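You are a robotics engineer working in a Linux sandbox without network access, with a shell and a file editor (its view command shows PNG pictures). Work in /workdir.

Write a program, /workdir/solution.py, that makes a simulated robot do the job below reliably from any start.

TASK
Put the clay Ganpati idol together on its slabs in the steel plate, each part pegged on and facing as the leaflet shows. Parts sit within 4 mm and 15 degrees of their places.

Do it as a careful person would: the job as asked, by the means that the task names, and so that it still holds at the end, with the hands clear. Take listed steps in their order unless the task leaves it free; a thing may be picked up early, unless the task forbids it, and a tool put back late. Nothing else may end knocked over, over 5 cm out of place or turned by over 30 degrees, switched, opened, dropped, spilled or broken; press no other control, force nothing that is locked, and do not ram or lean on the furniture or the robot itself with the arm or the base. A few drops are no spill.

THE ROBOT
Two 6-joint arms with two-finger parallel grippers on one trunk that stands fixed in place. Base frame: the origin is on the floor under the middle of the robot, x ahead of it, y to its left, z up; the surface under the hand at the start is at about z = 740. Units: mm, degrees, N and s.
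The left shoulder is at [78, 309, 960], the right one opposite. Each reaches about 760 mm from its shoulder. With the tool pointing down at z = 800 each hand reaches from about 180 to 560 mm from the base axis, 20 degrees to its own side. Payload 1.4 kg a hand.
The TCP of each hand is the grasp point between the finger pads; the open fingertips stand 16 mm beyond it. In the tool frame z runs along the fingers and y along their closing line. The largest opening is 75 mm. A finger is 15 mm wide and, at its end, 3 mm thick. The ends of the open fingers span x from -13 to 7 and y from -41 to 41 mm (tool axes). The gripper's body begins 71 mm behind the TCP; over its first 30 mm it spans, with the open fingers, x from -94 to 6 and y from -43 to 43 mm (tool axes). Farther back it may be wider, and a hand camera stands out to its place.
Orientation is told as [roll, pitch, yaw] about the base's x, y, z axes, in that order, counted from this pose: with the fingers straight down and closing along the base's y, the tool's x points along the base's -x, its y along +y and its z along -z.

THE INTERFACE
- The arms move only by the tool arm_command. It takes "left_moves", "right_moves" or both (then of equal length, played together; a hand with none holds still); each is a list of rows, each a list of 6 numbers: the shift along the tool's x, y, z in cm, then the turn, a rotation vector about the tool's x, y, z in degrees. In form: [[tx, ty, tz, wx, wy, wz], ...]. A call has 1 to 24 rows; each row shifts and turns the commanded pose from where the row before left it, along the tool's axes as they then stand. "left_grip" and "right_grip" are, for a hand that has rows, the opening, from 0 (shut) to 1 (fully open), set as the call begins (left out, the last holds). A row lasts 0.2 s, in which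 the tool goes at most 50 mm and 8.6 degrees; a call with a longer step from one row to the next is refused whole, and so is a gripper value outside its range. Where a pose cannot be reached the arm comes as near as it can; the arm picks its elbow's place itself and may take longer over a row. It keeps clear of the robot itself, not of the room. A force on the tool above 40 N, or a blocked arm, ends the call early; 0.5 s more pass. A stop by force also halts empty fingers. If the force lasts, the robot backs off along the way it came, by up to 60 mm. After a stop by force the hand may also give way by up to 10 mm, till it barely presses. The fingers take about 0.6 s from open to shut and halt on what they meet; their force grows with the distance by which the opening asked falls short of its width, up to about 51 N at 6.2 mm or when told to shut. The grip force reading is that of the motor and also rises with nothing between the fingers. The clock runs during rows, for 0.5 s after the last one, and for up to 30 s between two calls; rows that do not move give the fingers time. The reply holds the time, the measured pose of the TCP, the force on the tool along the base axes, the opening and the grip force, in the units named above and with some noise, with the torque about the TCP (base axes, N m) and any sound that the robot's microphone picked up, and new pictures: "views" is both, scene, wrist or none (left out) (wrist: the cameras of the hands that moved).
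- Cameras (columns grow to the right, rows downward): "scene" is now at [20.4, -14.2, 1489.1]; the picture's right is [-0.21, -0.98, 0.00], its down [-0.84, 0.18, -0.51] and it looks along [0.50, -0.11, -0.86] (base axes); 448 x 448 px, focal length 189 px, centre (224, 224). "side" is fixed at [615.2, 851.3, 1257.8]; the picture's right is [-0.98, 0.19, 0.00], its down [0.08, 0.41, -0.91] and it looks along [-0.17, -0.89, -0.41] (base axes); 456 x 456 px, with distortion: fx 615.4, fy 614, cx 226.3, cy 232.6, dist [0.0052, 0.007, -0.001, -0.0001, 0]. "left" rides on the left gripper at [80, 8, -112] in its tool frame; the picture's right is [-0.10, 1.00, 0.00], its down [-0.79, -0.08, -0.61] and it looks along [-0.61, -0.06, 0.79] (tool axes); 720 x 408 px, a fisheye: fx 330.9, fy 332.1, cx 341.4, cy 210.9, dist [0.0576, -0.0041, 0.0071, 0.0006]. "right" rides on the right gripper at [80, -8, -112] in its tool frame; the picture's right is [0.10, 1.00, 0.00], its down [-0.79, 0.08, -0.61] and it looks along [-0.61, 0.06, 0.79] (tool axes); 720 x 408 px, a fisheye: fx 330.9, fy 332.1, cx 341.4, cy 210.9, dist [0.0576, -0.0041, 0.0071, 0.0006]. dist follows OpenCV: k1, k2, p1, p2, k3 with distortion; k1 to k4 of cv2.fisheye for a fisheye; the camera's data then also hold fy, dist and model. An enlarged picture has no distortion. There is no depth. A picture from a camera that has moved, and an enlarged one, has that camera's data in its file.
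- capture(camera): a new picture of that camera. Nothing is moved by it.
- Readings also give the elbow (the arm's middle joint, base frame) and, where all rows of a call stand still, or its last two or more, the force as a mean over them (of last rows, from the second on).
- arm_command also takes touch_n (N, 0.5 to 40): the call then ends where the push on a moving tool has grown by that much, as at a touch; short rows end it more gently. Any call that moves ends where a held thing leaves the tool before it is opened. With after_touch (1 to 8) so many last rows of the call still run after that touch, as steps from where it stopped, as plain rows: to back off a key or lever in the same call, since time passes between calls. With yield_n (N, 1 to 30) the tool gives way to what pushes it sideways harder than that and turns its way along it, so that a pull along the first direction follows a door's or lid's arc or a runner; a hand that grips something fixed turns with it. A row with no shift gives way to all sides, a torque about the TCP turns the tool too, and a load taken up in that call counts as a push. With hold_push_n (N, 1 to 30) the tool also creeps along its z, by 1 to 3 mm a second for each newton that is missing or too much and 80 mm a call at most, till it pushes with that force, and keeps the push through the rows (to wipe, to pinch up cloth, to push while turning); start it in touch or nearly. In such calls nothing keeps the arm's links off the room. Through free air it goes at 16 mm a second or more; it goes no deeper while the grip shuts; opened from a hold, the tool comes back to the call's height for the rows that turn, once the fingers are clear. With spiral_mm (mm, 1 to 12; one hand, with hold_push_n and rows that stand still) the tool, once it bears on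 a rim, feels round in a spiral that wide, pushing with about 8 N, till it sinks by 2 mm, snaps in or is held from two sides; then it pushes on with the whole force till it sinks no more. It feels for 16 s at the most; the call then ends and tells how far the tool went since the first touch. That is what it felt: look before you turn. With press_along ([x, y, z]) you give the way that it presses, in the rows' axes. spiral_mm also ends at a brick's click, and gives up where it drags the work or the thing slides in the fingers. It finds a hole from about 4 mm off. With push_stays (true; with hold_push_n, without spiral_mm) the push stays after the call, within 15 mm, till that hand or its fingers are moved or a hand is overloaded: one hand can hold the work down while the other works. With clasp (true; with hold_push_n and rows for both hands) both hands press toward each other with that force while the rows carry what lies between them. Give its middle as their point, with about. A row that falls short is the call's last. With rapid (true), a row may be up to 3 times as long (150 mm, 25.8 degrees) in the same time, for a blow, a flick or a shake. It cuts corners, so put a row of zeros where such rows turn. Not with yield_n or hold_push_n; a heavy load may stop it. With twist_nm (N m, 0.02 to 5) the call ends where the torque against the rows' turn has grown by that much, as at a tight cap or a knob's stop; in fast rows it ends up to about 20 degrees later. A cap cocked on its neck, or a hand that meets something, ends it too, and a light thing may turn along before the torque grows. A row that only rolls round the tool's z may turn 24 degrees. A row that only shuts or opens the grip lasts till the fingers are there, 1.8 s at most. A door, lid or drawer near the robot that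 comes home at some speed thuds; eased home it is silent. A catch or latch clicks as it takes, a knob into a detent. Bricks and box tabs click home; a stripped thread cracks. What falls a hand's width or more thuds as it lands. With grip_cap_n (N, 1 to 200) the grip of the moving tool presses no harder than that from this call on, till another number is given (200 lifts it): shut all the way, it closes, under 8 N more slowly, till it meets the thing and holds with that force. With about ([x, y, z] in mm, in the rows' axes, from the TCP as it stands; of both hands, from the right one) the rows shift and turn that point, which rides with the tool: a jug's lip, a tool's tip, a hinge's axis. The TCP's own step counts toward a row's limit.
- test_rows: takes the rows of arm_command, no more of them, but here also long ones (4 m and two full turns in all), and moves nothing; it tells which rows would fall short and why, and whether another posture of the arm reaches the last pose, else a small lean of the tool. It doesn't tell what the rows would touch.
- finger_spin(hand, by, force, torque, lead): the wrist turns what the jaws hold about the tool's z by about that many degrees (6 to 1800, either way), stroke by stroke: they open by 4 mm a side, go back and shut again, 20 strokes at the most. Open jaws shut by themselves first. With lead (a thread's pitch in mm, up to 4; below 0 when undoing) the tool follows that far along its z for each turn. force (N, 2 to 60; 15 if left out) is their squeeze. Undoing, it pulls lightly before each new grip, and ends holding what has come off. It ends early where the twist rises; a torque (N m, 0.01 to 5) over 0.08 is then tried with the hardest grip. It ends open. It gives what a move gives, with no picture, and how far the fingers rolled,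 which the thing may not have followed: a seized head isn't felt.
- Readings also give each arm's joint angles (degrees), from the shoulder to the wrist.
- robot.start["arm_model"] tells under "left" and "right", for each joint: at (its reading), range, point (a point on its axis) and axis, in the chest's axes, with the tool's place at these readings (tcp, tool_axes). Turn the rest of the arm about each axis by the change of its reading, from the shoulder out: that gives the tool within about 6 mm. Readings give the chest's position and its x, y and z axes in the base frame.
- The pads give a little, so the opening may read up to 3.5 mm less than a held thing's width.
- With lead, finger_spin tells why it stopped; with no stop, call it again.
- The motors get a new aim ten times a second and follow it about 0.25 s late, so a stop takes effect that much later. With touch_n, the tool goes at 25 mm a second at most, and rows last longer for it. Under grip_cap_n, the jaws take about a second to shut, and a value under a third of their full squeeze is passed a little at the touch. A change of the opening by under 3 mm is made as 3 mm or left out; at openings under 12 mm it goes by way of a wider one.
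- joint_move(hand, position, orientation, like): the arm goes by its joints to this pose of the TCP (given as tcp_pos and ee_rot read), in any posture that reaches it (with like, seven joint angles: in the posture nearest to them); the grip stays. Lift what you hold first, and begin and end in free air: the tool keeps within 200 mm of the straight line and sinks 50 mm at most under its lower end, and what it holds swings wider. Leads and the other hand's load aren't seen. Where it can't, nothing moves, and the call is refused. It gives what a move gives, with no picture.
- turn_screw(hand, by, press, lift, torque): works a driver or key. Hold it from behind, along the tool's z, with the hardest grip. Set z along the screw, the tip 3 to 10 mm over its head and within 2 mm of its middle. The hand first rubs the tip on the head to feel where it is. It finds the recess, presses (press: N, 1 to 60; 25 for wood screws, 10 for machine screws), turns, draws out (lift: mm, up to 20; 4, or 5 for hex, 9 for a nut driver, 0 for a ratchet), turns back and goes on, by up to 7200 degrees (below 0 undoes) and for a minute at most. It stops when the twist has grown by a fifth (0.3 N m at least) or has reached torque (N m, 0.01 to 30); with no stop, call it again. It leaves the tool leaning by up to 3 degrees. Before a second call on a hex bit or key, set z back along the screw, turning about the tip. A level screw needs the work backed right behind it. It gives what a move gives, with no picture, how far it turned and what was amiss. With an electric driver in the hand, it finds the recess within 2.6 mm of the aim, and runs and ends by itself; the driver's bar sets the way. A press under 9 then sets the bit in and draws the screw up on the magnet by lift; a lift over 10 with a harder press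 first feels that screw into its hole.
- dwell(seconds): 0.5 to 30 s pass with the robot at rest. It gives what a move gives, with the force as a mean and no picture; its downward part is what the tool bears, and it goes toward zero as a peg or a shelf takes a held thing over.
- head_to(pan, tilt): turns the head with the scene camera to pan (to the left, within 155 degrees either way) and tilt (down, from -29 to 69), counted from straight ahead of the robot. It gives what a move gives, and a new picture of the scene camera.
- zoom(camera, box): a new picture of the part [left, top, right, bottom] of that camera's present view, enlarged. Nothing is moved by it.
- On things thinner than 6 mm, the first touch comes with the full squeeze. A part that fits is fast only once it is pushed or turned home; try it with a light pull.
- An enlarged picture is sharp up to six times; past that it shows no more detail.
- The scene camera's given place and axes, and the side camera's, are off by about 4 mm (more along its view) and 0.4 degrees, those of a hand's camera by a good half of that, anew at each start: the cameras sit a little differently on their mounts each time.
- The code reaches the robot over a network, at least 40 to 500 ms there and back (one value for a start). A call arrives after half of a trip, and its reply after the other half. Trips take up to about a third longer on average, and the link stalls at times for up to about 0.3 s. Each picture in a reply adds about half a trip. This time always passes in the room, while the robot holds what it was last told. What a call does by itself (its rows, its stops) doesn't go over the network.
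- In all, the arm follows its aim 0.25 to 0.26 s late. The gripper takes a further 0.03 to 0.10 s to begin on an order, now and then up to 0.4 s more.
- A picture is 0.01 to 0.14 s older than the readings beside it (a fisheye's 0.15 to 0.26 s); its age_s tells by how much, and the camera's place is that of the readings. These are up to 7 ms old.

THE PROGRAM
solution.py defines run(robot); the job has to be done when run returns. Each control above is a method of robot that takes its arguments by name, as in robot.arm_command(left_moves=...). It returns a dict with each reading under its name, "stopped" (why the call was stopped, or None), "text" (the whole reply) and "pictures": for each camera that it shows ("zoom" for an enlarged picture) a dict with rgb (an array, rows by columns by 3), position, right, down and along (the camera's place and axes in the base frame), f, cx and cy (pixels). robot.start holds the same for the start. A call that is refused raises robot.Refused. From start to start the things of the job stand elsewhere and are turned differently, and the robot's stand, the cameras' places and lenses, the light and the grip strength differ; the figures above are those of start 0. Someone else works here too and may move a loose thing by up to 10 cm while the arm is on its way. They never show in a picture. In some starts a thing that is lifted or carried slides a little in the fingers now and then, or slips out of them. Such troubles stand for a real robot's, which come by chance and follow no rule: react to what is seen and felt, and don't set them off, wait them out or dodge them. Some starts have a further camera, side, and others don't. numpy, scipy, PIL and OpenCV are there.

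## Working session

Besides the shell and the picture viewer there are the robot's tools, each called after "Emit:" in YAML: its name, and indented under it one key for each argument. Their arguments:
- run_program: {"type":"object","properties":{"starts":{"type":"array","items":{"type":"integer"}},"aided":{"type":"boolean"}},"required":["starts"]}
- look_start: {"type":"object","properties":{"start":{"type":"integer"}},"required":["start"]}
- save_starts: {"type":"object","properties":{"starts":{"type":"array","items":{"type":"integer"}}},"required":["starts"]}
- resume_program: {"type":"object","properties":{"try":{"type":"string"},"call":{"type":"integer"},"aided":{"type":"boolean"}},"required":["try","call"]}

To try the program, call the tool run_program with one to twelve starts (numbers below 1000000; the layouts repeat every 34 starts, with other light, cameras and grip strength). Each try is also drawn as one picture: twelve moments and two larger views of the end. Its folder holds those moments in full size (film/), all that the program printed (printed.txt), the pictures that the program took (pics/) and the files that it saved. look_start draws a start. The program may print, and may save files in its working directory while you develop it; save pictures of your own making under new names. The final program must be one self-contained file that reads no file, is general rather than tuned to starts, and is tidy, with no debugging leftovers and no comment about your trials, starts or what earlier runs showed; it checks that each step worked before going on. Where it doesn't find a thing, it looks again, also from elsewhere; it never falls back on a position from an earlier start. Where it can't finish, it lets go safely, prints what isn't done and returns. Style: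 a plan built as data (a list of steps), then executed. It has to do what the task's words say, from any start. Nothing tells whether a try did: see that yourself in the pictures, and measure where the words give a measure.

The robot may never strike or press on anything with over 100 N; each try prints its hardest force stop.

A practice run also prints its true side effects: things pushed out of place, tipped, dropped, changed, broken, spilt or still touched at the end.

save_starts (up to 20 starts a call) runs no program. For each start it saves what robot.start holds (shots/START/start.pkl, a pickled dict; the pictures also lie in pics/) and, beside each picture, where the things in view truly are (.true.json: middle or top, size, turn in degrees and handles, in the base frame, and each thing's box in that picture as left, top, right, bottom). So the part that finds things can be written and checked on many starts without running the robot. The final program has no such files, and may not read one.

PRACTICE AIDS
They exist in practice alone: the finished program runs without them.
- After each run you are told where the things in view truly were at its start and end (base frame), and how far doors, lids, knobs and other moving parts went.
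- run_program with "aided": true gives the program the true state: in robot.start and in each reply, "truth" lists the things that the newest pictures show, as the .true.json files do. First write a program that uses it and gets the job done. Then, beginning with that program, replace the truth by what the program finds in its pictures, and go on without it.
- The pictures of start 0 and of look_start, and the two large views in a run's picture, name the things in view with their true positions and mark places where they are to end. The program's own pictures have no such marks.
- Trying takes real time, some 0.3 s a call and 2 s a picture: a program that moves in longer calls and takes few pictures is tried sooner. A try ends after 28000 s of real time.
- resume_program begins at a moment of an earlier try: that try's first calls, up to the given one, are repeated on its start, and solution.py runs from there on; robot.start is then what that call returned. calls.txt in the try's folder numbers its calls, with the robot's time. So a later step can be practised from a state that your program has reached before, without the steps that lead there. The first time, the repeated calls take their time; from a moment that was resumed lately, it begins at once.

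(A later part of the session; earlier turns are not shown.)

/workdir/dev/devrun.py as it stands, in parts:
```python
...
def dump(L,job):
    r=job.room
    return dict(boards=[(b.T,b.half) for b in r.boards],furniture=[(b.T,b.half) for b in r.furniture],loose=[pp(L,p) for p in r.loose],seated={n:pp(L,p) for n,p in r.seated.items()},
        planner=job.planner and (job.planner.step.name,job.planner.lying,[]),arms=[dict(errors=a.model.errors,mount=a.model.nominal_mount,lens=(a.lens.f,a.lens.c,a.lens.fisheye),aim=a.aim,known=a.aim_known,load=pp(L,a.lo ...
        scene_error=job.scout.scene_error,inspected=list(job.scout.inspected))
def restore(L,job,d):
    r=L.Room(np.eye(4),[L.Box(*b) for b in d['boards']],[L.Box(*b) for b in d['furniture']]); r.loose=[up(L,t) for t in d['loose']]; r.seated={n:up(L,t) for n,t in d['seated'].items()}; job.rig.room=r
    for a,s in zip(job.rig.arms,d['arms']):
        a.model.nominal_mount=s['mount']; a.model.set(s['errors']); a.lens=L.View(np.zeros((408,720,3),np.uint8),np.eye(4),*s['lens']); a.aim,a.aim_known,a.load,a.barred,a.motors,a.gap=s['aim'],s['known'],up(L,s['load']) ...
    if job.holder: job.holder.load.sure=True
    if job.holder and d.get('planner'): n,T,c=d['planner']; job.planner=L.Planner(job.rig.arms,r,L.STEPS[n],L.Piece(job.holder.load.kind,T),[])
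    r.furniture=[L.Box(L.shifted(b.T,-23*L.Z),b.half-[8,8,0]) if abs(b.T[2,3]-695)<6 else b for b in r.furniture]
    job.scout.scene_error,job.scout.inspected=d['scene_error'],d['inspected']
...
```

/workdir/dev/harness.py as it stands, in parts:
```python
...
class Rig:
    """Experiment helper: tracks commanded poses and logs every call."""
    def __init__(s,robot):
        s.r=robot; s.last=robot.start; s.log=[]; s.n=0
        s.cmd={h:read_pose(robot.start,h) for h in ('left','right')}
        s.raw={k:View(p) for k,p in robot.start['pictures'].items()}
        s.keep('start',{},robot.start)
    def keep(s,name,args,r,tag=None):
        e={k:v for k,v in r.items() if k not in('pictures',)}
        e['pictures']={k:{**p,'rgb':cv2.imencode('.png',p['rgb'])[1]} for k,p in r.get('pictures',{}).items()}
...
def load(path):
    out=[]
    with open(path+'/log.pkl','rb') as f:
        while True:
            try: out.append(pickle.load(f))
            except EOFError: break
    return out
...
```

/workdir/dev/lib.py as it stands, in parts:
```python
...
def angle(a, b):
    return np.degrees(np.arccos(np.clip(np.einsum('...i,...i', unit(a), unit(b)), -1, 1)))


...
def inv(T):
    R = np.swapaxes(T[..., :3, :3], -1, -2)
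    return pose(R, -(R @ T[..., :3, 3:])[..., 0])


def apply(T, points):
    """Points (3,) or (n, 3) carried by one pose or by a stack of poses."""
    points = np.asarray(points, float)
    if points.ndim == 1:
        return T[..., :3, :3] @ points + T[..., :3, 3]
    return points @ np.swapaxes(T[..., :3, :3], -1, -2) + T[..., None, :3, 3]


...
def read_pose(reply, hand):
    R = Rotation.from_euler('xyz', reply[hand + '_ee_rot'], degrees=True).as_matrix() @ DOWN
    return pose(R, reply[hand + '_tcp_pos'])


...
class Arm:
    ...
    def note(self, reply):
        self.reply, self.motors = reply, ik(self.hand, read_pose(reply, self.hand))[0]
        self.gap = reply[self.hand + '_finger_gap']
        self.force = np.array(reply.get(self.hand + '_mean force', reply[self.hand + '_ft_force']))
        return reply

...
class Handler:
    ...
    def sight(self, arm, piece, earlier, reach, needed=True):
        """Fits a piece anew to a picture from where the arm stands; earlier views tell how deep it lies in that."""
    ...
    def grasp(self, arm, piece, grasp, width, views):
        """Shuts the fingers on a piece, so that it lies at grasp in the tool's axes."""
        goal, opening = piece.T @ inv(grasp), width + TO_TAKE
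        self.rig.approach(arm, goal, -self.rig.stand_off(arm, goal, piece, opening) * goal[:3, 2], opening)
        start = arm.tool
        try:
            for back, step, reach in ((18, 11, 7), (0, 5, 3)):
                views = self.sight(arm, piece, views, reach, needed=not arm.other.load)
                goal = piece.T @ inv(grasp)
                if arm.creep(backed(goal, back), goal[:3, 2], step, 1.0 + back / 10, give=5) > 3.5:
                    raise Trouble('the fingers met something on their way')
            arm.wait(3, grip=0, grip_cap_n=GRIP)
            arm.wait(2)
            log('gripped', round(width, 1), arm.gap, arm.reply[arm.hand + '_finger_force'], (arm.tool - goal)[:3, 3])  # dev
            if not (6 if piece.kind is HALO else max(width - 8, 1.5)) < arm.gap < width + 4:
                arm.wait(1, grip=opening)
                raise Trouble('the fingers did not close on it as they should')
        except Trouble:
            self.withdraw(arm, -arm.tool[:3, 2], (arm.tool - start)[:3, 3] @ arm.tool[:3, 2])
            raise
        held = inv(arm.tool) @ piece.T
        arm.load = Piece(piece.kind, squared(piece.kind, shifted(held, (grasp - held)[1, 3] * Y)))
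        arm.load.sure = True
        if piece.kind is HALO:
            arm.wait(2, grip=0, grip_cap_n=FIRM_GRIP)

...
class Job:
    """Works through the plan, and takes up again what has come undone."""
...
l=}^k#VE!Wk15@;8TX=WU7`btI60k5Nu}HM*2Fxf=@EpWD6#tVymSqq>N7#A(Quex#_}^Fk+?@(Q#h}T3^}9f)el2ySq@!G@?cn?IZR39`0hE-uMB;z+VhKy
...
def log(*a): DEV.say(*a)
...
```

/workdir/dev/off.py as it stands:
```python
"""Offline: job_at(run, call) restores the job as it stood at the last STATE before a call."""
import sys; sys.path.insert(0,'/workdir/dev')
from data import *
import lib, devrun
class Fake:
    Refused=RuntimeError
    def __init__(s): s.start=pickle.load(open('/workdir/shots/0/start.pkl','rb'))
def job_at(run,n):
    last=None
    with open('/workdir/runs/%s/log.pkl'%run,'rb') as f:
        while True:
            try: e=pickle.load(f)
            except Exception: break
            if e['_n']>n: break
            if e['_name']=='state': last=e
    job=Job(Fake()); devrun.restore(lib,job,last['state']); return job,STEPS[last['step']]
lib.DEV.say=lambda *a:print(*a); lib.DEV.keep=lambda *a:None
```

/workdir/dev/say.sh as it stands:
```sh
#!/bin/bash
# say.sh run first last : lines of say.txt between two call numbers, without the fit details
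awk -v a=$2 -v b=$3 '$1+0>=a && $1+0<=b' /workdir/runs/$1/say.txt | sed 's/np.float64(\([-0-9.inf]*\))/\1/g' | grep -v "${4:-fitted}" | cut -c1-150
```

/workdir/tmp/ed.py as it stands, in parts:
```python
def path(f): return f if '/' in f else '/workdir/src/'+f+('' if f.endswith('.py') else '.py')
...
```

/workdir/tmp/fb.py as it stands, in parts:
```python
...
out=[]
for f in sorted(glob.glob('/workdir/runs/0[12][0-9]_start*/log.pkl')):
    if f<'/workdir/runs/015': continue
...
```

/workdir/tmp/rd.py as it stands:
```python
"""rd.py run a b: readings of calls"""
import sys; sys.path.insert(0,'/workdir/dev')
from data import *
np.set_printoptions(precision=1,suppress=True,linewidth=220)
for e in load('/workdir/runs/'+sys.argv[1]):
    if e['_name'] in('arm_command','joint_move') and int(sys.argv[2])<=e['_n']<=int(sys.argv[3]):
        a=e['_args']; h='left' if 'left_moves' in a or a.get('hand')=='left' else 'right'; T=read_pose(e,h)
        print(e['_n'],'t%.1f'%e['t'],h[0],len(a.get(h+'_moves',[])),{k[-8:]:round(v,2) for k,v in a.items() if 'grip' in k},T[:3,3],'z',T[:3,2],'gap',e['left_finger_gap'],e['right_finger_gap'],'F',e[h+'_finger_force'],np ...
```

View /workdir/tmp/a.png

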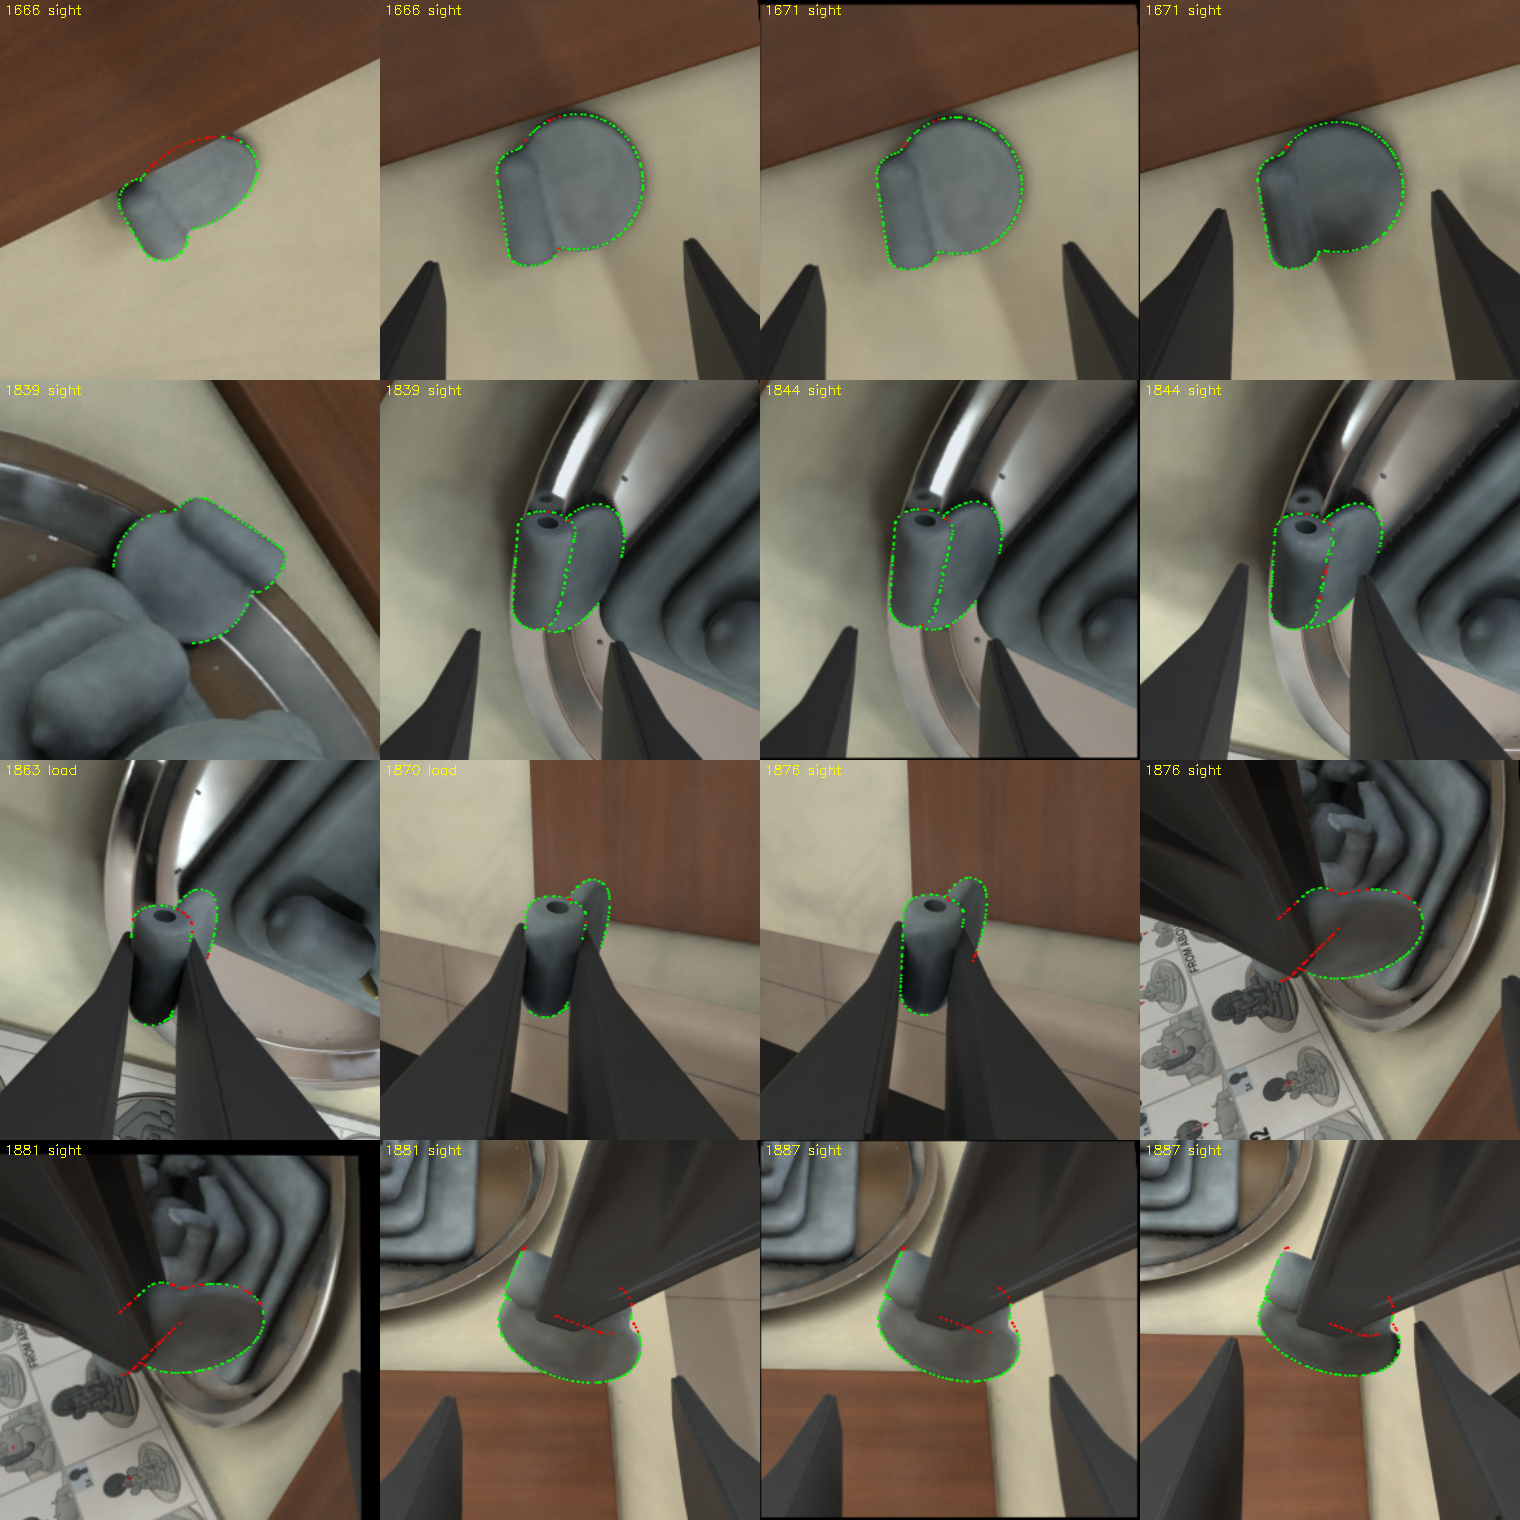

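```bash
cd /workdir; cat dev/picks.py; sed -n '/^def ear/,/^def crown/p' src/42_shapes.py; sed -n '/^def finger/,$p' src/42_shapes.py;  sed -n '/^def trunk/,/^def ear/p' src/42_shapes.py
```

```text
"""picks.py runprefix... : one line for each pick with what followed"""
import sys,glob,re,collections
for run in sorted(sum((glob.glob('/workdir/runs/%s_start*'%p) for p in sys.argv[1:]),[])):
    L=[l.replace('np.float64','') for l in open(run+'/say.txt') if 'fitted' not in l]
    for i,l in enumerate(L):
        if ' PICK ' in l:
            w=l.split(); o=[]
            for m in L[i+1:]:
                if ' PICK ' in m: break
                a=m.split(None,3)
                if len(a)<4: continue
                v=[float(x) for x in re.findall(r'-?\d+\.?\d*',a[3])]
                if a[2]=='gripped': o.append('g%+.1f/%.0f'%(v[1]-v[0],sum(x*x for x in v[3:6])**.5))
                if a[2]=='load': o.append('L%.0f/%.0f'%(sum(x*x for x in v[2:5])**.5,sum(x*x for x in v[5:8])**.5)+('?' if v[1]<.6 else ''))
                if a[2]=='lowered': o.append('v%.0f'%v[0])
                if a[2]=='put': o.append('put')
                if a[2]=='TROUBLE': o.append('!'+a[3][-22:-1].replace(' ','_'))
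            print(w[3],run[-11:].replace('start',''),w[0],w[4][0],'w'+w[5],'t'+w[6],*o)
def ear(p):
    root = limb(p, (-13.2, 0, -22, 7.8), (-13.8, 0, 6.0, 6.8))
    flap = rounded(2, egg(p * [1, 0, 1], (2.7, 0, 0.3), (19.2, 20, 21.8)), abs(p[..., 1]) - 2.5)
    return trim(2, blend(2, root, flap), -22 - p[..., 2])


def head(p):
    p = mirror(p, X)
    skull = blend(3, egg(p, (0, 2.1, -8.2), (22.6, 23.9, 25.9)), egg(p, (8.7, -8.2, 3.1), (9.5, 10.0, 9.5)))
    clay = trim(3, skull, -19.4 - p[..., 1], p[..., 2] - 15.0, -27 - p[..., 2])
    tusk = limb(p, (12.9, -11.7, -17.2, 3.7), (16.6, -24.3, -20.3, 1.8))
    mark = block(p, (0, -17.5, 5.1), (0.9, 2.2, 3.6))
    side = np.maximum(p[..., 0], abs(p[..., 2] + 10.9))
    socket = outline(side, p[..., 1], [(-9, -25), (2.7, -25), (2.7, -19), (6, -15), (6, -12), (-9, -12)])
    return union(np.maximum(clay, -socket), tusk, mark, peg(p, (0, 2.1, 14.9)))


def trunk(p):
    nose = limb(p, (0.1, -7.4, 1.4, 9.7), (-0.1, -13.7, -15.4, 8.5), (1.0, -17.1, -28.9, 7.5),
                (5.8, -19.1, -40.7, 6.4), (15.9, -20.1, -44.8, 5.3), (23.3, -20.0, -38.9, 4.3))
    x, y, z = np.moveaxis(p @ rot(X, -20), -1, 0)
    square_peg = outline(np.maximum(abs(x), abs(z)), y, [(-9, -3), (2.6, -3), (2.6, 12.6), (1, 15.5), (-9, 15.5)])
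    return union(trim(2, nose, p[..., 1]), square_peg)


def crown(p):
def finger(p):
    """A finger whose pad lies at y = 0."""
    x, y, z = np.moveaxis(p, -1, 0)
    side = outline(x, z, [(7.0, 16.0), (-4.0, 16.0), (-47.0, -29.0), (-66.0, -44.0), (-85, -50), (-94, -53), (-94, -62),
                          (7.0, -62)])
    back = outline(y, z, [(0, 16), (3.0, 16), (6.5, -8), (22.0, -52), (22.0, -62), (0, -62)])
    return rounded(0.3, side, back)


def wrist(p):
    """The gripper's body with its camera."""
    motor = rounded(3, np.hypot(p[..., 0] + 44, p[..., 1]) - 29, abs(p[..., 2] + 135) - 52)
    camera = block((p - (80, 0, -112)) @ rot(Y, -37.7), (0, 0, -12), (12.5, 21, 12.5), 2)
    return union(block(p, (-44, 0, -74), (50, 44, 12), 2), motor, block(p, (-80, 0, -97), (12, 20, 12), 2),
                 limb(p, (-20, 0, -123, 5), (88, 0, -123, 5)), camera)
def trunk(p):
    nose = limb(p, (0.1, -7.4, 1.4, 9.7), (-0.1, -13.7, -15.4, 8.5), (1.0, -17.1, -28.9, 7.5),
                (5.8, -19.1, -40.7, 6.4), (15.9, -20.1, -44.8, 5.3), (23.3, -20.0, -38.9, 4.3))
    x, y, z = np.moveaxis(p @ rot(X, -20), -1, 0)
    square_peg = outline(np.maximum(abs(x), abs(z)), y, [(-9, -3), (2.6, -3), (2.6, 12.6), (1, 15.5), (-9, 15.5)])
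    return union(trim(2, nose, p[..., 1]), square_peg)


def crown(p):
    return lathe(p, (21.6, -22), (21.8, -12.9), (17.7, -11), (18.2, -5.2), (13.3, -2), (13.6, 2.5), (8.0, 7.5),
                 (7.6, 11.0), (3.1, 15.2), (1.1, 21.3))


def modak(p):
    return lathe(p, (13 / 2, -11), (9.5, -7.8), (9.6, -1.7), (6.2, 4.4), (1.2, 10.8))


def mouse(p):
    body = egg(p, (4.6, 0.7, -2.3), (14.2, 9.2, 10.6))
    snout = limb(p, (-7.7, 0.7, 2.9, 6.6), (-18.3, 0.7, 3.8, 2.2))
    ears = egg(mirror(p - (0, 0.7, 0), Y), (-6.6, 4.8, 8.8), (1.1, 2.7, 3.1))
    tail = limb(p, (16.7, 0.8, -6.3, 2), (20.2, -2.5, -7.4, 1.4), (16.4, -7.1, -7.2, 1.3), (8.8, -8.7, -7.3, 1.5))
    return trim(1, union(blend(3, body, snout), ears, tail), -19 / 2 - p[..., 2])


def halo(p):
    p = mirror(p, X)
    disc = rounded(3, np.hypot(p[..., 0], p[..., 2] - 27.6) - 52.1, abs(p[..., 1] - 0.4) - 5.1)
    stem = outline(p[..., 0], p[..., 2], [(-30, -79), (23.8, -79), (24.0, -58.6), (17.2, -15), (-30, -15)])
    return blend(3, disc, rounded(3, stem, abs(p[..., 1]) - 7.6))


def slabs(p):
    """The two slabs with their pegs; z counts from the table."""
    half = mirror(p, X)
    x, y, z = np.moveaxis(half, -1, 0)
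    upper = rounded(7.6, rounded(20.2, x - 85.7, abs(y - 7.4) - 60.8), abs(z - 19) - 8)
    lower = rounded(6.6, rounded(20.3, x - 100.2, abs(y + 5.0) - 85.1), abs(z - 8.1) - 6.7)
    return union(upper, lower, peg(half, (56.4, 43.7, 27.0)), peg(half, (13.1, 53.7, 27.3)), peg(half, (0, 10.4, 27.4)),
                 peg(half, (52.4, -25.9, 27.6)), peg(p, (40.4, -72.3, 12.4)))


# ======================================================================== the gripper's shapes, in the tool's axes

def finger(p):
    """A finger whose pad lies at y = 0."""
    x, y, z = np.moveaxis(p, -1, 0)
    side = outline(x, z, [(7.0, 16.0), (-4.0, 16.0), (-47.0, -29.0), (-66.0, -44.0), (-85, -50), (-94, -53), (-94, -62),
                          (7.0, -62)])
    back = outline(y, z, [(0, 16), (3.0, 16), (6.5, -8), (22.0, -52), (22.0, -62), (0, -62)])
    return rounded(0.3, side, back)


def wrist(p):
    """The gripper's body with its camera."""
    motor = rounded(3, np.hypot(p[..., 0] + 44, p[..., 1]) - 29, abs(p[..., 2] + 135) - 52)
    camera = block((p - (80, 0, -112)) @ rot(Y, -37.7), (0, 0, -12), (12.5, 21, 12.5), 2)
    return union(block(p, (-44, 0, -74), (50, 44, 12), 2), motor, block(p, (-80, 0, -97), (12, 20, 12), 2),
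                 limb(p, (-20, 0, -123, 5), (88, 0, -123, 5)), camera)
```

```bash
cd /workdir; cat > tmp/allg.py <<'E'
"""collects every grip: kind, grasp in the tool's axes, and what followed"""
import sys,glob,re; sys.path.insert(0,'/workdir/dev')
from off import *
out=[]
for f in sorted(glob.glob('/workdir/runs/0[12][0-9]_start*/log.pkl')):
    run=f.split('/')[3]
    if run<'017': continue
    say=[l.replace('np.float64','') for l in open(f.replace('log.pkl','say.txt')) if 'fitted' not in l]
    L=load('/workdir/runs/'+run); job=None; sight=None; last=None
    for i,e in enumerate(L):
        if e['_name']=='state' and job is None:
            job=Job(Fake()); devrun.restore(lib,job,{**e['state'],'planner':None})
        if e['_name']=='sight': sight=e
        if e['_name']=='arm_command':
            a=e['_args']
            if a.get('grip_cap_n')==20 and job and sight:
                h='left' if 'left_moves' in a else 'right'; arm=job.rig.arms[h=='right']; arm.note(last); arm.aim=read_pose(last,h)
                k,T=sight['shots'][-1]['things']['p']; tool=arm.tool
                o=[]; started=False
                for m in say:
                    w=m.split(None,3)
                    if len(w)<4 or not w[0].isdigit() or int(w[0])<e['_n']: continue
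                    v=[float(x) for x in re.findall(r'-?\d+\.?\d*',w[3])]
                    if w[2]=='gripped':
                        if started: o.append('>'); break
                        started=True; width=v[0]; o.append('g%+.1f/%.0f'%(v[1]-v[0],sum(x*x for x in v[3:6])**.5))
                    if w[2]=='PICK': break
                    if w[2]=='load': o.append('L%.0f/%.0f'%(sum(x*x for x in v[2:5])**.5,sum(x*x for x in v[5:8])**.5)+('?' if v[1]<.6 else ''))
                    if w[2]=='lowered': o.append('v%.0f'%v[0])
                    if w[2]=='put': o.append('put')
                    if w[2]=='TROUBLE': o.append('!'+('LEFT' if 'commanded' in w[3] and 'held thing' in w[3] else w[3][-18:-1].replace(' ','_')))
                out.append(dict(run=run,n=e['_n'],kind=k,G=inv(tool)@T,T=T,tool=tool,width=width,o=o,hand=h,air=T[2,3]>835 and k!='HALO'))
            last=e
    del L
pickle.dump(out,open('/workdir/tmp/allg.pkl','wb')); print(len(out))
E
python tmp/allg.py; cat > tmp/allg2.py <<'E'
import sys; sys.path.insert(0,'/workdir/dev')
from off import *
np.set_printoptions(precision=1,suppress=True,linewidth=220)
for g in pickle.load(open('/workdir/tmp/allg.pkl','rb')):
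    if g['kind']!=sys.argv[1] or not float(sys.argv[2])<g['width']<float(sys.argv[3]): continue
    S=getattr(lib,g['kind']).solid; G=g['G']; P=apply(G,S.points); c=np.flatnonzero((P[:,0]<7)&(P[:,2]<16)&(P[:,2]-P[:,0]<20))
    ends=c[np.argsort(P[c,1])][[[0,1,2,3],[-1,-2,-3,-4]]]; sp=P[ends].mean(1); nn=S.normals[ends].mean(1)@G[:3,:3].T
    print(g['run'][1:].replace('start',''),g['n'],'air' if g['air'] else '   ','w%.0f'%g['width'],'line',G[1,:3],'spots',S.points[ends].mean(1).round().astype(int).tolist(),'pad xz',sp[:,[0,2]].round().astype(int).tolist(),'sk',angle(nn*[[-1],[1]],sp[1]-sp[0]).round().astype(int),*g['o'][:6])
E
python tmp/allg2.py EAR 25 99
```

```text
Traceback (most recent call last):
  File "/workdir/tmp/allg.py", line 8, in <module>
    say=[l.replace('np.float64','') for l in open(f.replace('log.pkl','say.txt')) if 'fitted' not in l]
                                             ~~~~^^^^^^^^^^^^^^^^^^^^^^^^^^^^^^^^
FileNotFoundError: [Errno 2] No such file or directory: '/workdir/runs/019_start8/say.txt'
Traceback (most recent call last):
  File "/workdir/tmp/allg2.py", line 4, in <module>
    for g in pickle.load(open('/workdir/tmp/allg.pkl','rb')):
                         ~~~~^^^^^^^^^^^^^^^^^^^^^^^^^^^^^^
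FileNotFoundError: [Errno 2] No such file or directory: '/workdir/tmp/allg.pkl'
```

```bash
cd /workdir; sed -i "s/if run<'017': continue/if run<'017' or run[:3]=='019': continue/" tmp/allg.py; python tmp/allg.py; python tmp/allg2.py EAR 25 99
```

```text
601
17_5 1400     w42 line [ 1. -0. -0.] spots [[-21, 0, -3], [22, 0, 0]] pad xz [[7, 7], [6, 10]] sk [5 4] g-1.8/2 L3/6 L2/7 !where_it_was_seen L1/1 !where_it_was_seen
17_6 2037     w35 line [-0.1  0.  -1. ] spots [[-13, -1, 14], [-18, 4, -22]] pad xz [[7, 11], [4, 15]] sk [47  5] g-33.8/2 !it_as_they_should !no_way_to_take_it !no_way_to_take_it !no_way_to_take_it !no_way_to_take_it
18_2 1319     w42 line [ 1. -0.  0.] spots [[-21, 0, -8], [22, 0, 1]] pad xz [[7, 7], [2, 0]] sk [12 10] g-1.6/2 L2/1 L1/3 v-0
18_2 1405     w42 line [ 0.5 -0.  -0.9] spots [[-6, 0, 20], [11, 0, -19]] pad xz [[2, 14], [-3, 15]] sk [6 6] g-2.0/2 L1/3 L1/0 >
18_7 1545     w35 line [-0.  0. -1.] spots [[-14, -1, 13], [-18, 3, -22]] pad xz [[7, 13], [5, 15]] sk [23  6] g+0.4/1 L0/1 L1/0 !where_it_was_seen L1/0 >
18_8 1274     w42 line [-1.  0. -0.] spots [[22, 0, 0], [-21, 0, -7]] pad xz [[2, 8], [0, 15]] sk [10 11] g-1.7/1 L1/1 L1/2 put
20_35 1517     w43 line [-1.   0.   0.2] spots [[21, -1, -4], [-20, 0, 7]] pad xz [[7, 15], [5, 16]] sk [8 7] g-2.0/3 L0/1 L2/0 >
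20_36 1410     w42 line [ 1. -0.  0.] spots [[-21, 0, -7], [22, 0, 1]] pad xz [[7, 7], [2, 0]] sk [11 10] g-1.5/3 L1/1 L1/2 v-1
20_36 1497     w42 line [ 0.5  0.  -0.9] spots [[-6, 0, 20], [11, 0, -19]] pad xz [[2, 13], [-3, 13]] sk [6 6] g-1.7/1 L1/1 L2/1 >
20_42 1409     w44 line [ 0.9 -0.  -0.5] spots [[-20, 0, 10], [19, 0, -12]] pad xz [[6, 12], [6, 12]] sk [3 1] g-1.6/1 L2/1 L1/3 v-0
20_42 1651     w42 line [-0.5 -0.   0.9] spots [[11, 1, -19], [-6, 0, 20]] pad xz [[5, 14], [0, 16]] sk [6 6] g-1.7/2 L1/2 L1/1 v9 v-0
20_44 1285     w42 line [-1.  0.  0.] spots [[22, 0, 0], [-21, 0, -7]] pad xz [[3, 1], [7, 7]] sk [10 11] g-1.7/1 L1/1 L1/1 put
20_44 1450     w36 line [ 0.2  0.1 -1. ] spots [[-14, 0, 13], [-7, 2, -22]] pad xz [[6, 13], [5, 12]] sk [9 4] g-0.4/1 L2/1 L1/2 !where_it_was_seen L0/1 !where_it_was_seen
20_48 1975     w44 line [ 0.9 -0.1 -0.5] spots [[-20, 1, 9], [19, -1, -12]] pad xz [[1, 12], [2, 14]] sk [4 2] g-1.6/2 L1/1 L2/1 !where_it_was_seen L0/1 >
20_49 1434     w52 line [ 0.6 -0.   0.8] spots [[-20, -2, -21], [8, -2, 20]] pad xz [[0, 15], [6, 16]] sk [20 76] g-52.1/17 !it_as_they_should
20_49 1471     w41 line [ 1.  -0.1 -0.2] spots [[-21, 0, 1], [18, -2, -11]] pad xz [[7, 13], [6, 16]] sk [16 46] g-2.4/5 L1/0 L1/1 >
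22_102 1679     w42 line [ 1. -0. -0.] spots [[-21, 0, -2], [22, 0, 0]] pad xz [[-3, 16], [0, 16]] sk [5 4] g-42.5/14 !it_as_they_should
22_102 1717     w44 line [ 0.9  0.  -0.4] spots [[-20, -1, 9], [19, 0, -10]] pad xz [[7, 15], [7, 15]] sk [5 1] g-3.6/4 L3/5 L1/1 >
22_102 1893 air w41 line [-0.4  0.2  0.9] spots [[11, -1, -20], [-5, 1, 20]] pad xz [[6, 3], [-1, -3]] sk [13 11] g-1.9/1 !ut_of_the_fingers !owhere_to_be_seen
22_103 1299     w43 line [-0.8  0.   0.6] spots [[18, 0, -13], [-19, 0, 10]] pad xz [[5, 14], [6, 12]] sk [3 4] g-1.4/3 L0/1 L2/1 >
22_108 1461     w42 line [ 1. -0. -0.] spots [[-21, 0, -11], [22, 0, 0]] pad xz [[7, 13], [2, 2]] sk [16 15] g-1.5/2 L1/1 L0/0 put
22_108 1621     w36 line [-0.2 -0.1  1. ] spots [[-7, 0, -22], [-16, -2, 12]] pad xz [[-1, 16], [1, 16]] sk [ 4 13] g-35.6/10 !it_as_they_should
22_108 1663     w43 line [-0.7  0.   0.7] spots [[16, -2, -15], [-18, -1, 11]] pad xz [[-1, 16], [4, 16]] sk [30 16] g-1.9/5 L2/2 L1/1 !_cannot_get_there L0/1 !_cannot_get_there
22_108 2069     w42 line [-0.5  0.   0.9] spots [[11, 0, -19], [-6, 0, 20]] pad xz [[2, 15], [-3, 15]] sk [6 6] g-1.8/4 L1/2 L1/1 !_cannot_get_there L0/0 !_cannot_get_there
22_110 1380     w44 line [ 0.9  0.  -0.5] spots [[-19, 0, 10], [19, 0, -12]] pad xz [[7, 10], [6, 10]] sk [6 1] g-1.8/3 L2/2 L1/1 v-0
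22_110 1697     w42 line [-0.5 -0.   0.9] spots [[11, 0, -19], [-6, 0, 20]] pad xz [[6, 13], [1, 14]] sk [6 6] g-1.7/2 L2/1 L1/1 v1
22_112 1290     w44 line [-0.9 -0.   0.5] spots [[19, 0, -11], [-20, 0, 9]] pad xz [[2, 16], [3, 16]] sk [1 3] g-1.8/3 L0/0 L2/1 >
22_113 1616     w44 line [-0.9  0.   0.5] spots [[19, 1, -11], [-19, 1, 10]] pad xz [[2, 16], [1, 16]] sk [9 8] g-1.6/3 L1/1 L1/1 >
22_116 2120     w44 line [ 0.9 -0.1 -0.5] spots [[-20, 1, 9], [19, -1, -12]] pad xz [[1, 12], [1, 15]] sk [4 2] g-1.7/3 L1/1 L3/1 >
22_117 1683     w42 line [ 1.  -0.  -0.1] spots [[-21, -1, 2], [22, 0, -2]] pad xz [[6, 15], [6, 16]] sk [6 1] g-2.2/2 L2/0 L1/1 >
22_117 1968     w43 line [-0.7  0.   0.7] spots [[16, 0, -16], [-19, 0, 11]] pad xz [[5, 13], [7, 10]] sk [6 8] g-2.7/2 L2/2 L2/3 >
22_120 2057     w44 line [ 0.9 -0.1 -0.5] spots [[-20, 1, 9], [19, -1, -12]] pad xz [[0, 13], [1, 15]] sk [4 2] g-1.7/3 L2/1 L1/1 >
```

```bash
cd /workdir; cat > tmp/drops.py <<'E'
import sys,glob,re; sys.path.insert(0,'/workdir/dev')
from off import *
np.set_printoptions(precision=0,suppress=True,linewidth=220)
for f in sorted(glob.glob('/workdir/runs/0[12][0-9]_start*/say.txt')):
    run=f.split('/')[3]
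    if 'held thing' not in open(f).read() or not os.path.exists(f.replace('say.txt','log.pkl')): continue
    L=load('/workdir/runs/'+run); g=None
    for e in L:
        if e['_name']=='state': st=e; base=e['state']['seated']['slabs'][1][:3,3]
        if e['_name']=='arm_command':
            a=e['_args']
            if a.get('grip_cap_n')==20: g=e
            if 'held thing' in (e.get('stopped') or ''):
                h='left' if 'left hand' in e['stopped'] else 'right'; p=read_pose(e,h)[:3,3]
                print(run,e['_n'],st['step'],h,'dt %.0f'%(e['t']-g['t']),'moved',p-read_pose(g,h)[:3,3],'rel base',p-base,e['stopped'][8:18],len(a.get(h+'_moves',[])))
E
python tmp/drops.py; grep -c "slid in" runs/02[02]_start*/say.txt
```

```text
runs/020_start35/say.txt:2
runs/020_start36/say.txt:0
runs/020_start37/say.txt:0
runs/020_start42/say.txt:1
runs/020_start44/say.txt:0
runs/020_start48/say.txt:1
runs/020_start49/say.txt:1
runs/020_start51/say.txt:0
runs/022_start102/say.txt:0
runs/022_start103/say.txt:0
runs/022_start105/say.txt:5
runs/022_start108/say.txt:0
runs/022_start110/say.txt:1
runs/022_start112/say.txt:1
runs/022_start113/say.txt:0
runs/022_start116/say.txt:0
runs/022_start117/say.txt:2
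runs/022_start120/say.txt:1Traceback (most recent call last):
  File "/workdir/tmp/drops.py", line 6, in <module>
    if 'held thing' not in open(f).read() or not os.path.exists(f.replace('say.txt','log.pkl')): continue
                                                 ^^
NameError: name 'os' is not defined. Did you forget to import 'os'?
```

```bash
cd /workdir; sed -i 's/^import sys,glob,re;/import sys,glob,re,os;/' tmp/drops.py; python tmp/drops.py; python dev/picks.py 022 | grep '!' | cut -c1-200
```

```text
018_start8 1346 right ear left dt 3 moved [ 1. -1.  5.] rel base [-157.  117.   28.] in row 6 ( 7
020_start35 1761 crown right dt 18 moved [-64.  -1.  84.] rel base [ 115. -327.  170.] in row 11  24
020_start37 1954 halo right dt 9 moved [ 6. -3. 44.] rel base [ 101. -355.   88.] in row 4 ( 5
020_start42 1952 halo right dt 22 moved [ 6. -3. 58.] rel base [ 124. -357.   97.] in row 4 ( 4
020_start42 1953 halo right dt 23 moved [ 7. -2. 59.] rel base [ 124. -357.   98.] in row 1 ( 6
020_start48 1667 trunk right dt 12 moved [-21.  -9. 164.] rel base [ 48. 229. 202.] in row 6 ( 8
020_start49 884 blessing arm left dt 0 moved [0. 0. 0.] rel base [ 30. 429.  45.] in row 1 ( 3
020_start49 1634 left ear right dt 28 moved [-52. 354. 127.] rel base [ 14. -41. 180.] in row 1 ( 0
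021_start71 285 halo right dt 14 moved [ 0. -1. 56.] rel base [ 111. -353.  186.] in row 6 ( 6
022_start102 1613 right ear right dt 25 moved [ -4. 123. 105.] rel base [ 53. -95. 132.] in row 6 ( 12
022_start102 1679 right ear left dt 0 moved [0. 0. 0.] rel base [-37. 462.  25.] in row 1 ( 3
022_start102 1895 left ear left dt 4 moved [ 0.  1. -2.] rel base [-127.  279.  198.] in row 2 ( 0
022_start108 1621 left ear left dt 0 moved [0. 0. 0.] rel base [ -7. 500.  20.] in row 3 ( 3
022_start117 1728 right ear left dt 0 moved [0. 0. 0.] rel base [-24. 193. 194.] in row 1 ( 0
022_start120 448 belly right dt 14 moved [ 30. -96. 107.] rel base [ 21. 134. 144.] in row 5 ( 11
022_start120 1013 mouse right dt 57 moved [  23. -207. -102.] rel base [-77. -34.  36.] in row 4 ( 4
022_start120 1211 chest right dt 8 moved [ 2.  1. 45.] rel base [  -9. -231.   75.] in row 5 ( 5
022_start120 1847 trunk right dt 19 moved [ -36. -248.  232.] rel base [ 20.  29. 373.] in row 11  11
ear 22_102 1575 r w14 t0 g+0.4/2 L0/2 !_now_the_measured_one
ear 22_102 1659 l w43 t7 g-42.5/14 !_on_it_as_they_should
ear 22_102 1829 r w15 t14 g-0.9/5 L5/15 L1/2 g-1.9/1 !ed_out_of_the_fingers !is_nowhere_to_be_seen
bolster 22_105 337 r w51 t36 g-6.0/2 L2/5 L9/8 !s_slid_in_the_fingers L4/9 !s_slid_in_the_fingers L2/4 v1
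head 22_105 1533 r w46 t24 g-2.6/2 L3/1 L6/1 !s_slid_in_the_fingers L4/1 !s_slid_in_the_fingers L4/1 !s_slid_in_the_fingers L0/0 v1
ear 22_105 1948 r w14 t40 g-1.3/3 L1/11 L1/3 v-0 !_is_no_way_to_take_it !_is_no_way_to_take_it !_is_no_way_to_take_it
crown 22_105 2086 r w23 t61 g-23.4/1 !_on_it_as_they_should
crown 22_105 2220 r w33 t65 g-32.7/3 !_on_it_as_they_should !_is_no_way_to_take_it
halo 22_105 3222 r w15 t27 g-6.0/2 put !_is_no_way_to_take_it !_is_no_way_to_take_it !_is_no_way_to_take_it
right_leg 22_108 455 r w63 t15 !ight_arm_finds_no_way
trunk 22_108 1271 l w18 t22 !omething_on_their_way
ear 22_108 1600 l w36 t36 g-35.6/10 !_on_it_as_they_should
ear 22_108 1641 l w43 t17 g-1.9/5 L2/2 L1/1 !mera_cannot_get_there L0/1 !mera_cannot_get_there L1/1 !mera_cannot_get_there L0/1 !mera_cannot_get_there L0/0 !mera_cannot_get_there L1/0 put
ear 22_108 2046 l w42 t12 g-1.8/4 L1/2 L1/1 !mera_cannot_get_there L0/0 !mera_cannot_get_there L0/0 !mera_cannot_get_there L0/0 !mera_cannot_get_there L1/0 !mera_cannot_get_there L0/0 !mera_cannot_get
ear 22_110 1523 r w5 t48 g+5.6/1 !_on_it_as_they_should
ear 22_110 1584 r w5 t48 g+0.9/2 L1/3 L0/1? !s_slid_in_the_fingers L1/0 put
ear 22_112 1411 r w5 t36 g+0.8/1 L0/1 L1/28? !s_slid_in_the_fingers L1/1 v6 v-0
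modak 22_112 1631 r w19 t19 !omething_on_their_way
bolster 22_113 254 r w24 t24 !not_where_it_was_seen
head 22_113 1392 r w46 t12 g-2.8/2 L1/2 L1/0 v-0 !_is_no_way_to_take_it !_is_no_way_to_take_it !_is_no_way_to_take_it !_is_no_way_to_take_it !_is_no_way_to_take_it !_is_no_way_to_take_it !_is_no_way_t
halo 22_113 2079 r w10 t12 !ight_arm_finds_no_way
halo 22_113 2108 r w10 t12 g-1.5/4 v-1 !_is_no_way_to_take_it !_is_no_way_to_take_it !_is_no_way_to_take_it !_is_no_way_to_take_it !_is_no_way_to_take_it
bolster 22_116 275 r w24 t46 !not_where_it_was_seen
head 22_116 1220 r w46 t24 g-1.0/1 L0/1 L0/0 v-0 !is_nowhere_to_be_seen
belly 22_117 371 l w55 t36 g-1.3/2 L1/2 L2/3 !_now_the_measured_one L1/3 v12 !_now_the_measured_one L1/5 v-1
head 22_117 1325 l w45 t48 g-1.6/8 !_now_the_measured_one L8/5 put
ear 22_117 1812 r w5 t48 g+5.4/2 !_on_it_as_they_should
ear 22_117 1858 r w5 t36 g+1.0/1 L1/1 L1/13? !s_slid_in_the_fingers L10/38? !s_slid_in_the_fingers L2/15 put
belly 22_120 402 r w55 t24 g-1.5/1 L1/2 !_now_the_measured_one
mouse 22_120 909 l w18 t43 g-2.1/5 L3/11 L1/1 g-0.8/3 L3/6 L2/2 !_now_the_measured_one L5/4? !s_slid_in_the_fingers L2/1? put
chest 22_120 1188 r w44 t1 g-1.1/1 !_now_the_measured_one
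head 22_120 1530 l w45 t24 !omething_on_their_way
head 22_120 1567 l w47 t24 !omething_on_their_way
trunk 22_120 1773 l w19 t19 g-1.1/2 L1/1 L1/1 g+0.6/3 L2/2 !_now_the_measured_one !_is_no_way_to_take_it !_is_no_way_to_take_it !_is_no_way_to_take_it !_is_no_way_to_take_it !_is_no_way_to_take_it
halo 22_120 2417 r w10 t12 g-1.2/2 !the_fingers_as_it_did v32 v32 v31 v30 v33 v35 !s_not_go_onto_its_peg
```

```bash
cd /workdir; bash dev/say.sh 022_start117 371 560 "fitted\|seen " | cut -c1-130; python tmp/rd.py 022_start117 404 425 | cut -c1-190; bash dev/say.sh 022_start117 1325 1400 "fitted\|seen " | cut -c1-130;
```

```text
371 t457 direct [(1.5, 'left'), (2.1, 'right')]
371 t457 PICK belly left 55 36
379 t472 sighted 1.0 [-0.5 -2.  -1.1] [ 0.1 -0.2 -0.1]
386 t479 sighted 1.0 [0.1 1.8 0.1] [ 0.1 -0.4 -0.1]
392 t488 gripped 55.4 54.1 17.3 [ 1.1 -1.1 -0.1]
398 t497 load 1 1.0 [0.3 0.1 0.4] [ 0.2 -1.9 -0.1] 54.1
398 t497 STATE belly cpu 62
398 t497 onward [(2.7, 'seat')]
407 t510 load 1 0.95 [1.1 0.6 1.3] [ 2.7 -1.2 -1.8] 53.8
418 t521 shares 0.83 0.87 [33.9  2.8]
421 t526 STOPPED stopped in row 3 (left hand): the arm was blocked; the commanded pose is now the measured one
425 t532 STOPPED stopped in row 6 (left hand): the arm was blocked; the commanded pose is now the measured one
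426 t534 TROUBLE belly the left arm stopped in row 6 (left hand): the arm was blocked; the commanded pose is now the measured one
430 t537 STATE belly cpu 63
457 t578 AUDIT right bolster 0.66 [0.2 1.4]; left bolster 0.95 [0.1 2. ];
457 t578 STATE belly cpu 78
457 t578 onward [(5.2, 'seat')]
463 t584 load 1 1.0 [ 0.2  0.1 -1.2] [ 1.5 -2.3 -0.9] 53.6
472 t590 shares 0.87 0.93 [31.4  4.3]
481 t600 shares 0.93 0.9 [16.4  0.9]
500 t637 lowered 12.16
503 t638 shares 0.83 0.91 [12.9  3.1]
504 t642 STOPPED stopped in row 6 (left hand): the arm was blocked; the commanded pose is now the measured one
512 t655 TROUBLE belly the left arm stopped in row 6 (left hand): the arm was blocked; the commanded pose is now the measured one
514 t656 STATE belly cpu 80
539 t692 turned 0.38 [ 0.3 -0.1  0.1]
539 t692 AUDIT right bolster 0.46 [0.4 2. ]; left bolster 0.84 [0.1 2.4];
539 t692 STATE belly cpu 90
539 t692 onward [(5.6, 'seat')]
545 t700 load 1 0.96 [ 0.5 -0.6  0.2] [ 2.1 -3.9 -1.4] 53.0
554 t706 shares 0.88 0.94 [28.5  6.6]
404 t507.6 l 11 {} [490.4 -91.3 836.4] z [ 0.6  0.1 -0.8] gap 53.8 43.4 F 16.8 [-3.1  4.5 -2. ]  []
405 t508.6 l 2 {} [490.8 -91.  836.4] z [ 0.6  0.1 -0.8] gap 53.8 43.4 F 16.7 [-0.5  0.7 -1. ]  []
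406 t509.6 l 2 {} [490.8 -91.1 836.4] z [ 0.6  0.1 -0.8] gap 53.8 43.4 F 17.4 [-0.4  1.8 -1.7]  []
409 t515.5 r 24 {} [ 464.3 -222.1  883.8] z [ 0.3  0.7 -0.6] gap 53.8 43.4 F 0.2 [-0.5  1.  -0.3]  []
411 t516.3 r 1 {} [ 465.9 -208.7  885.3] z [ 0.3  0.8 -0.6] gap 53.8 43.4 F 0.2 [0.4 1.  0.5]  []
413 t517.5 r 3 {} [ 466.4 -208.5  836.2] z [ 0.3  0.8 -0.6] gap 53.8 43.4 F 0.0 [-0.3 -1.2  0.9]  []
414 t518.7 r 1 {'ght_grip': 1.0} [ 465.2 -208.   833.8] z [ 0.3  0.8 -0.6] gap 53.8 74.9 F 0.1 [-0.8  0.1  0.1]  []
415 t519.7 r 2 {} [ 465.2 -207.9  833.8] z [ 0.3  0.8 -0.6] gap 53.8 74.9 F 0.1 [-0.7  0.4 -0.5]  []
416 t520.6 l 2 {} [490.9 -91.1 836.3] z [ 0.6  0.1 -0.8] gap 53.8 74.9 F 16.7 [-0.1  0.5 -1.3]  []
419 t522.6 l 3 {} [493.5 -94.4 843.4] z [ 0.5  0.1 -0.8] gap 53.8 74.9 F 16.8 [-1.9  2.1 -1.4]  []
420 t524.5 l 2 {} [479.7 -79.3 811.4] z [ 0.5  0.2 -0.9] gap 53.6 74.9 F 16.7 [-6.9  8.6 -2.1]  []
421 t526.1 l 3 {} [469.8 -68.5 787.9] z [ 0.5  0.2 -0.9] gap 53.6 74.9 F 16.9 [ 1.9 -2.   2.2] in row 3 (left hand): the arm was blocked; the commanded pose  []
422 t527.9 l 6 {'eft_grip': 0.0} [476.  -73.7 800.1] z [ 0.5  0.2 -0.9] gap 53.6 74.9 F 16.8 [ 0.6 -2.4  6.1]  []
423 t528.7 l 1 {} [476.  -73.6 800.1] z [ 0.5  0.2 -0.9] gap 53.6 74.9 F 16.2 [ 1.4 -1.9  5.5]  []
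424 t529.5 l 0 {} [475.7 -73.9 800.6] z [ 0.5  0.2 -0.9] gap 53.6 74.9 F 16.6 [-2.9  1.4  0.3]  []
425 t531.7 l 6 {} [474.7 -72.6 792.2] z [ 0.5  0.2 -0.9] gap 53.6 74.9 F 16.5 [ 3.5 -2.9 -0.4] in row 6 (left hand): the arm was blocked; the commanded pose  []
1325 t1751 direct []
1325 t1751 detours left 12 [(47.2, 'rest'), (15.4, 'rest'), (15.9, 'rest'), (23.2, 'pass')]
1325 t1751 detours right 0 []
1325 t1751 PICK head left 45 48
1330 t1768 sighted 0.98 [ 0.9  1.6 -0.9] [ 0.1  0.1 -0.1]
1337 t1776 sighted 0.93 [ 2.1 -1.7  0.1] [-0.  -0.2 -0.1]
1347 t1790 gripped 45.3 43.7 17.1 [ 6.8 -0.3  4.8]
1353 t1804 STOPPED stopped in row 6 (left hand): the arm was blocked (hand on something outside); the commanded pose is now the me
1354 t1805 TROUBLE head the left arm stopped in row 6 (left hand): the arm was blocked (hand on something outside); the commanded 
1358 t1808 STATE head cpu 215
1371 t1825 AUDIT right bolster 0.82 [0.5 2.8]; left bolster 0.94 [0.3 3.2]; belly 0.96 [1.  1.1]; right leg 0.87 [0.5 1.8]; left l
1371 t1825 STATE head cpu 218
1371 t1825 onward [(36.9, 'rest'), (5.0, 'rest'), (5.5, 'rest')]
1379 t1837 load 1 0.87 [-6.2 -0.5  5. ] [ 2.3 -4.6  1.1] 43.9
1391 t1858 put down -1.78
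1397 t1867 STATE head cpu 219
```

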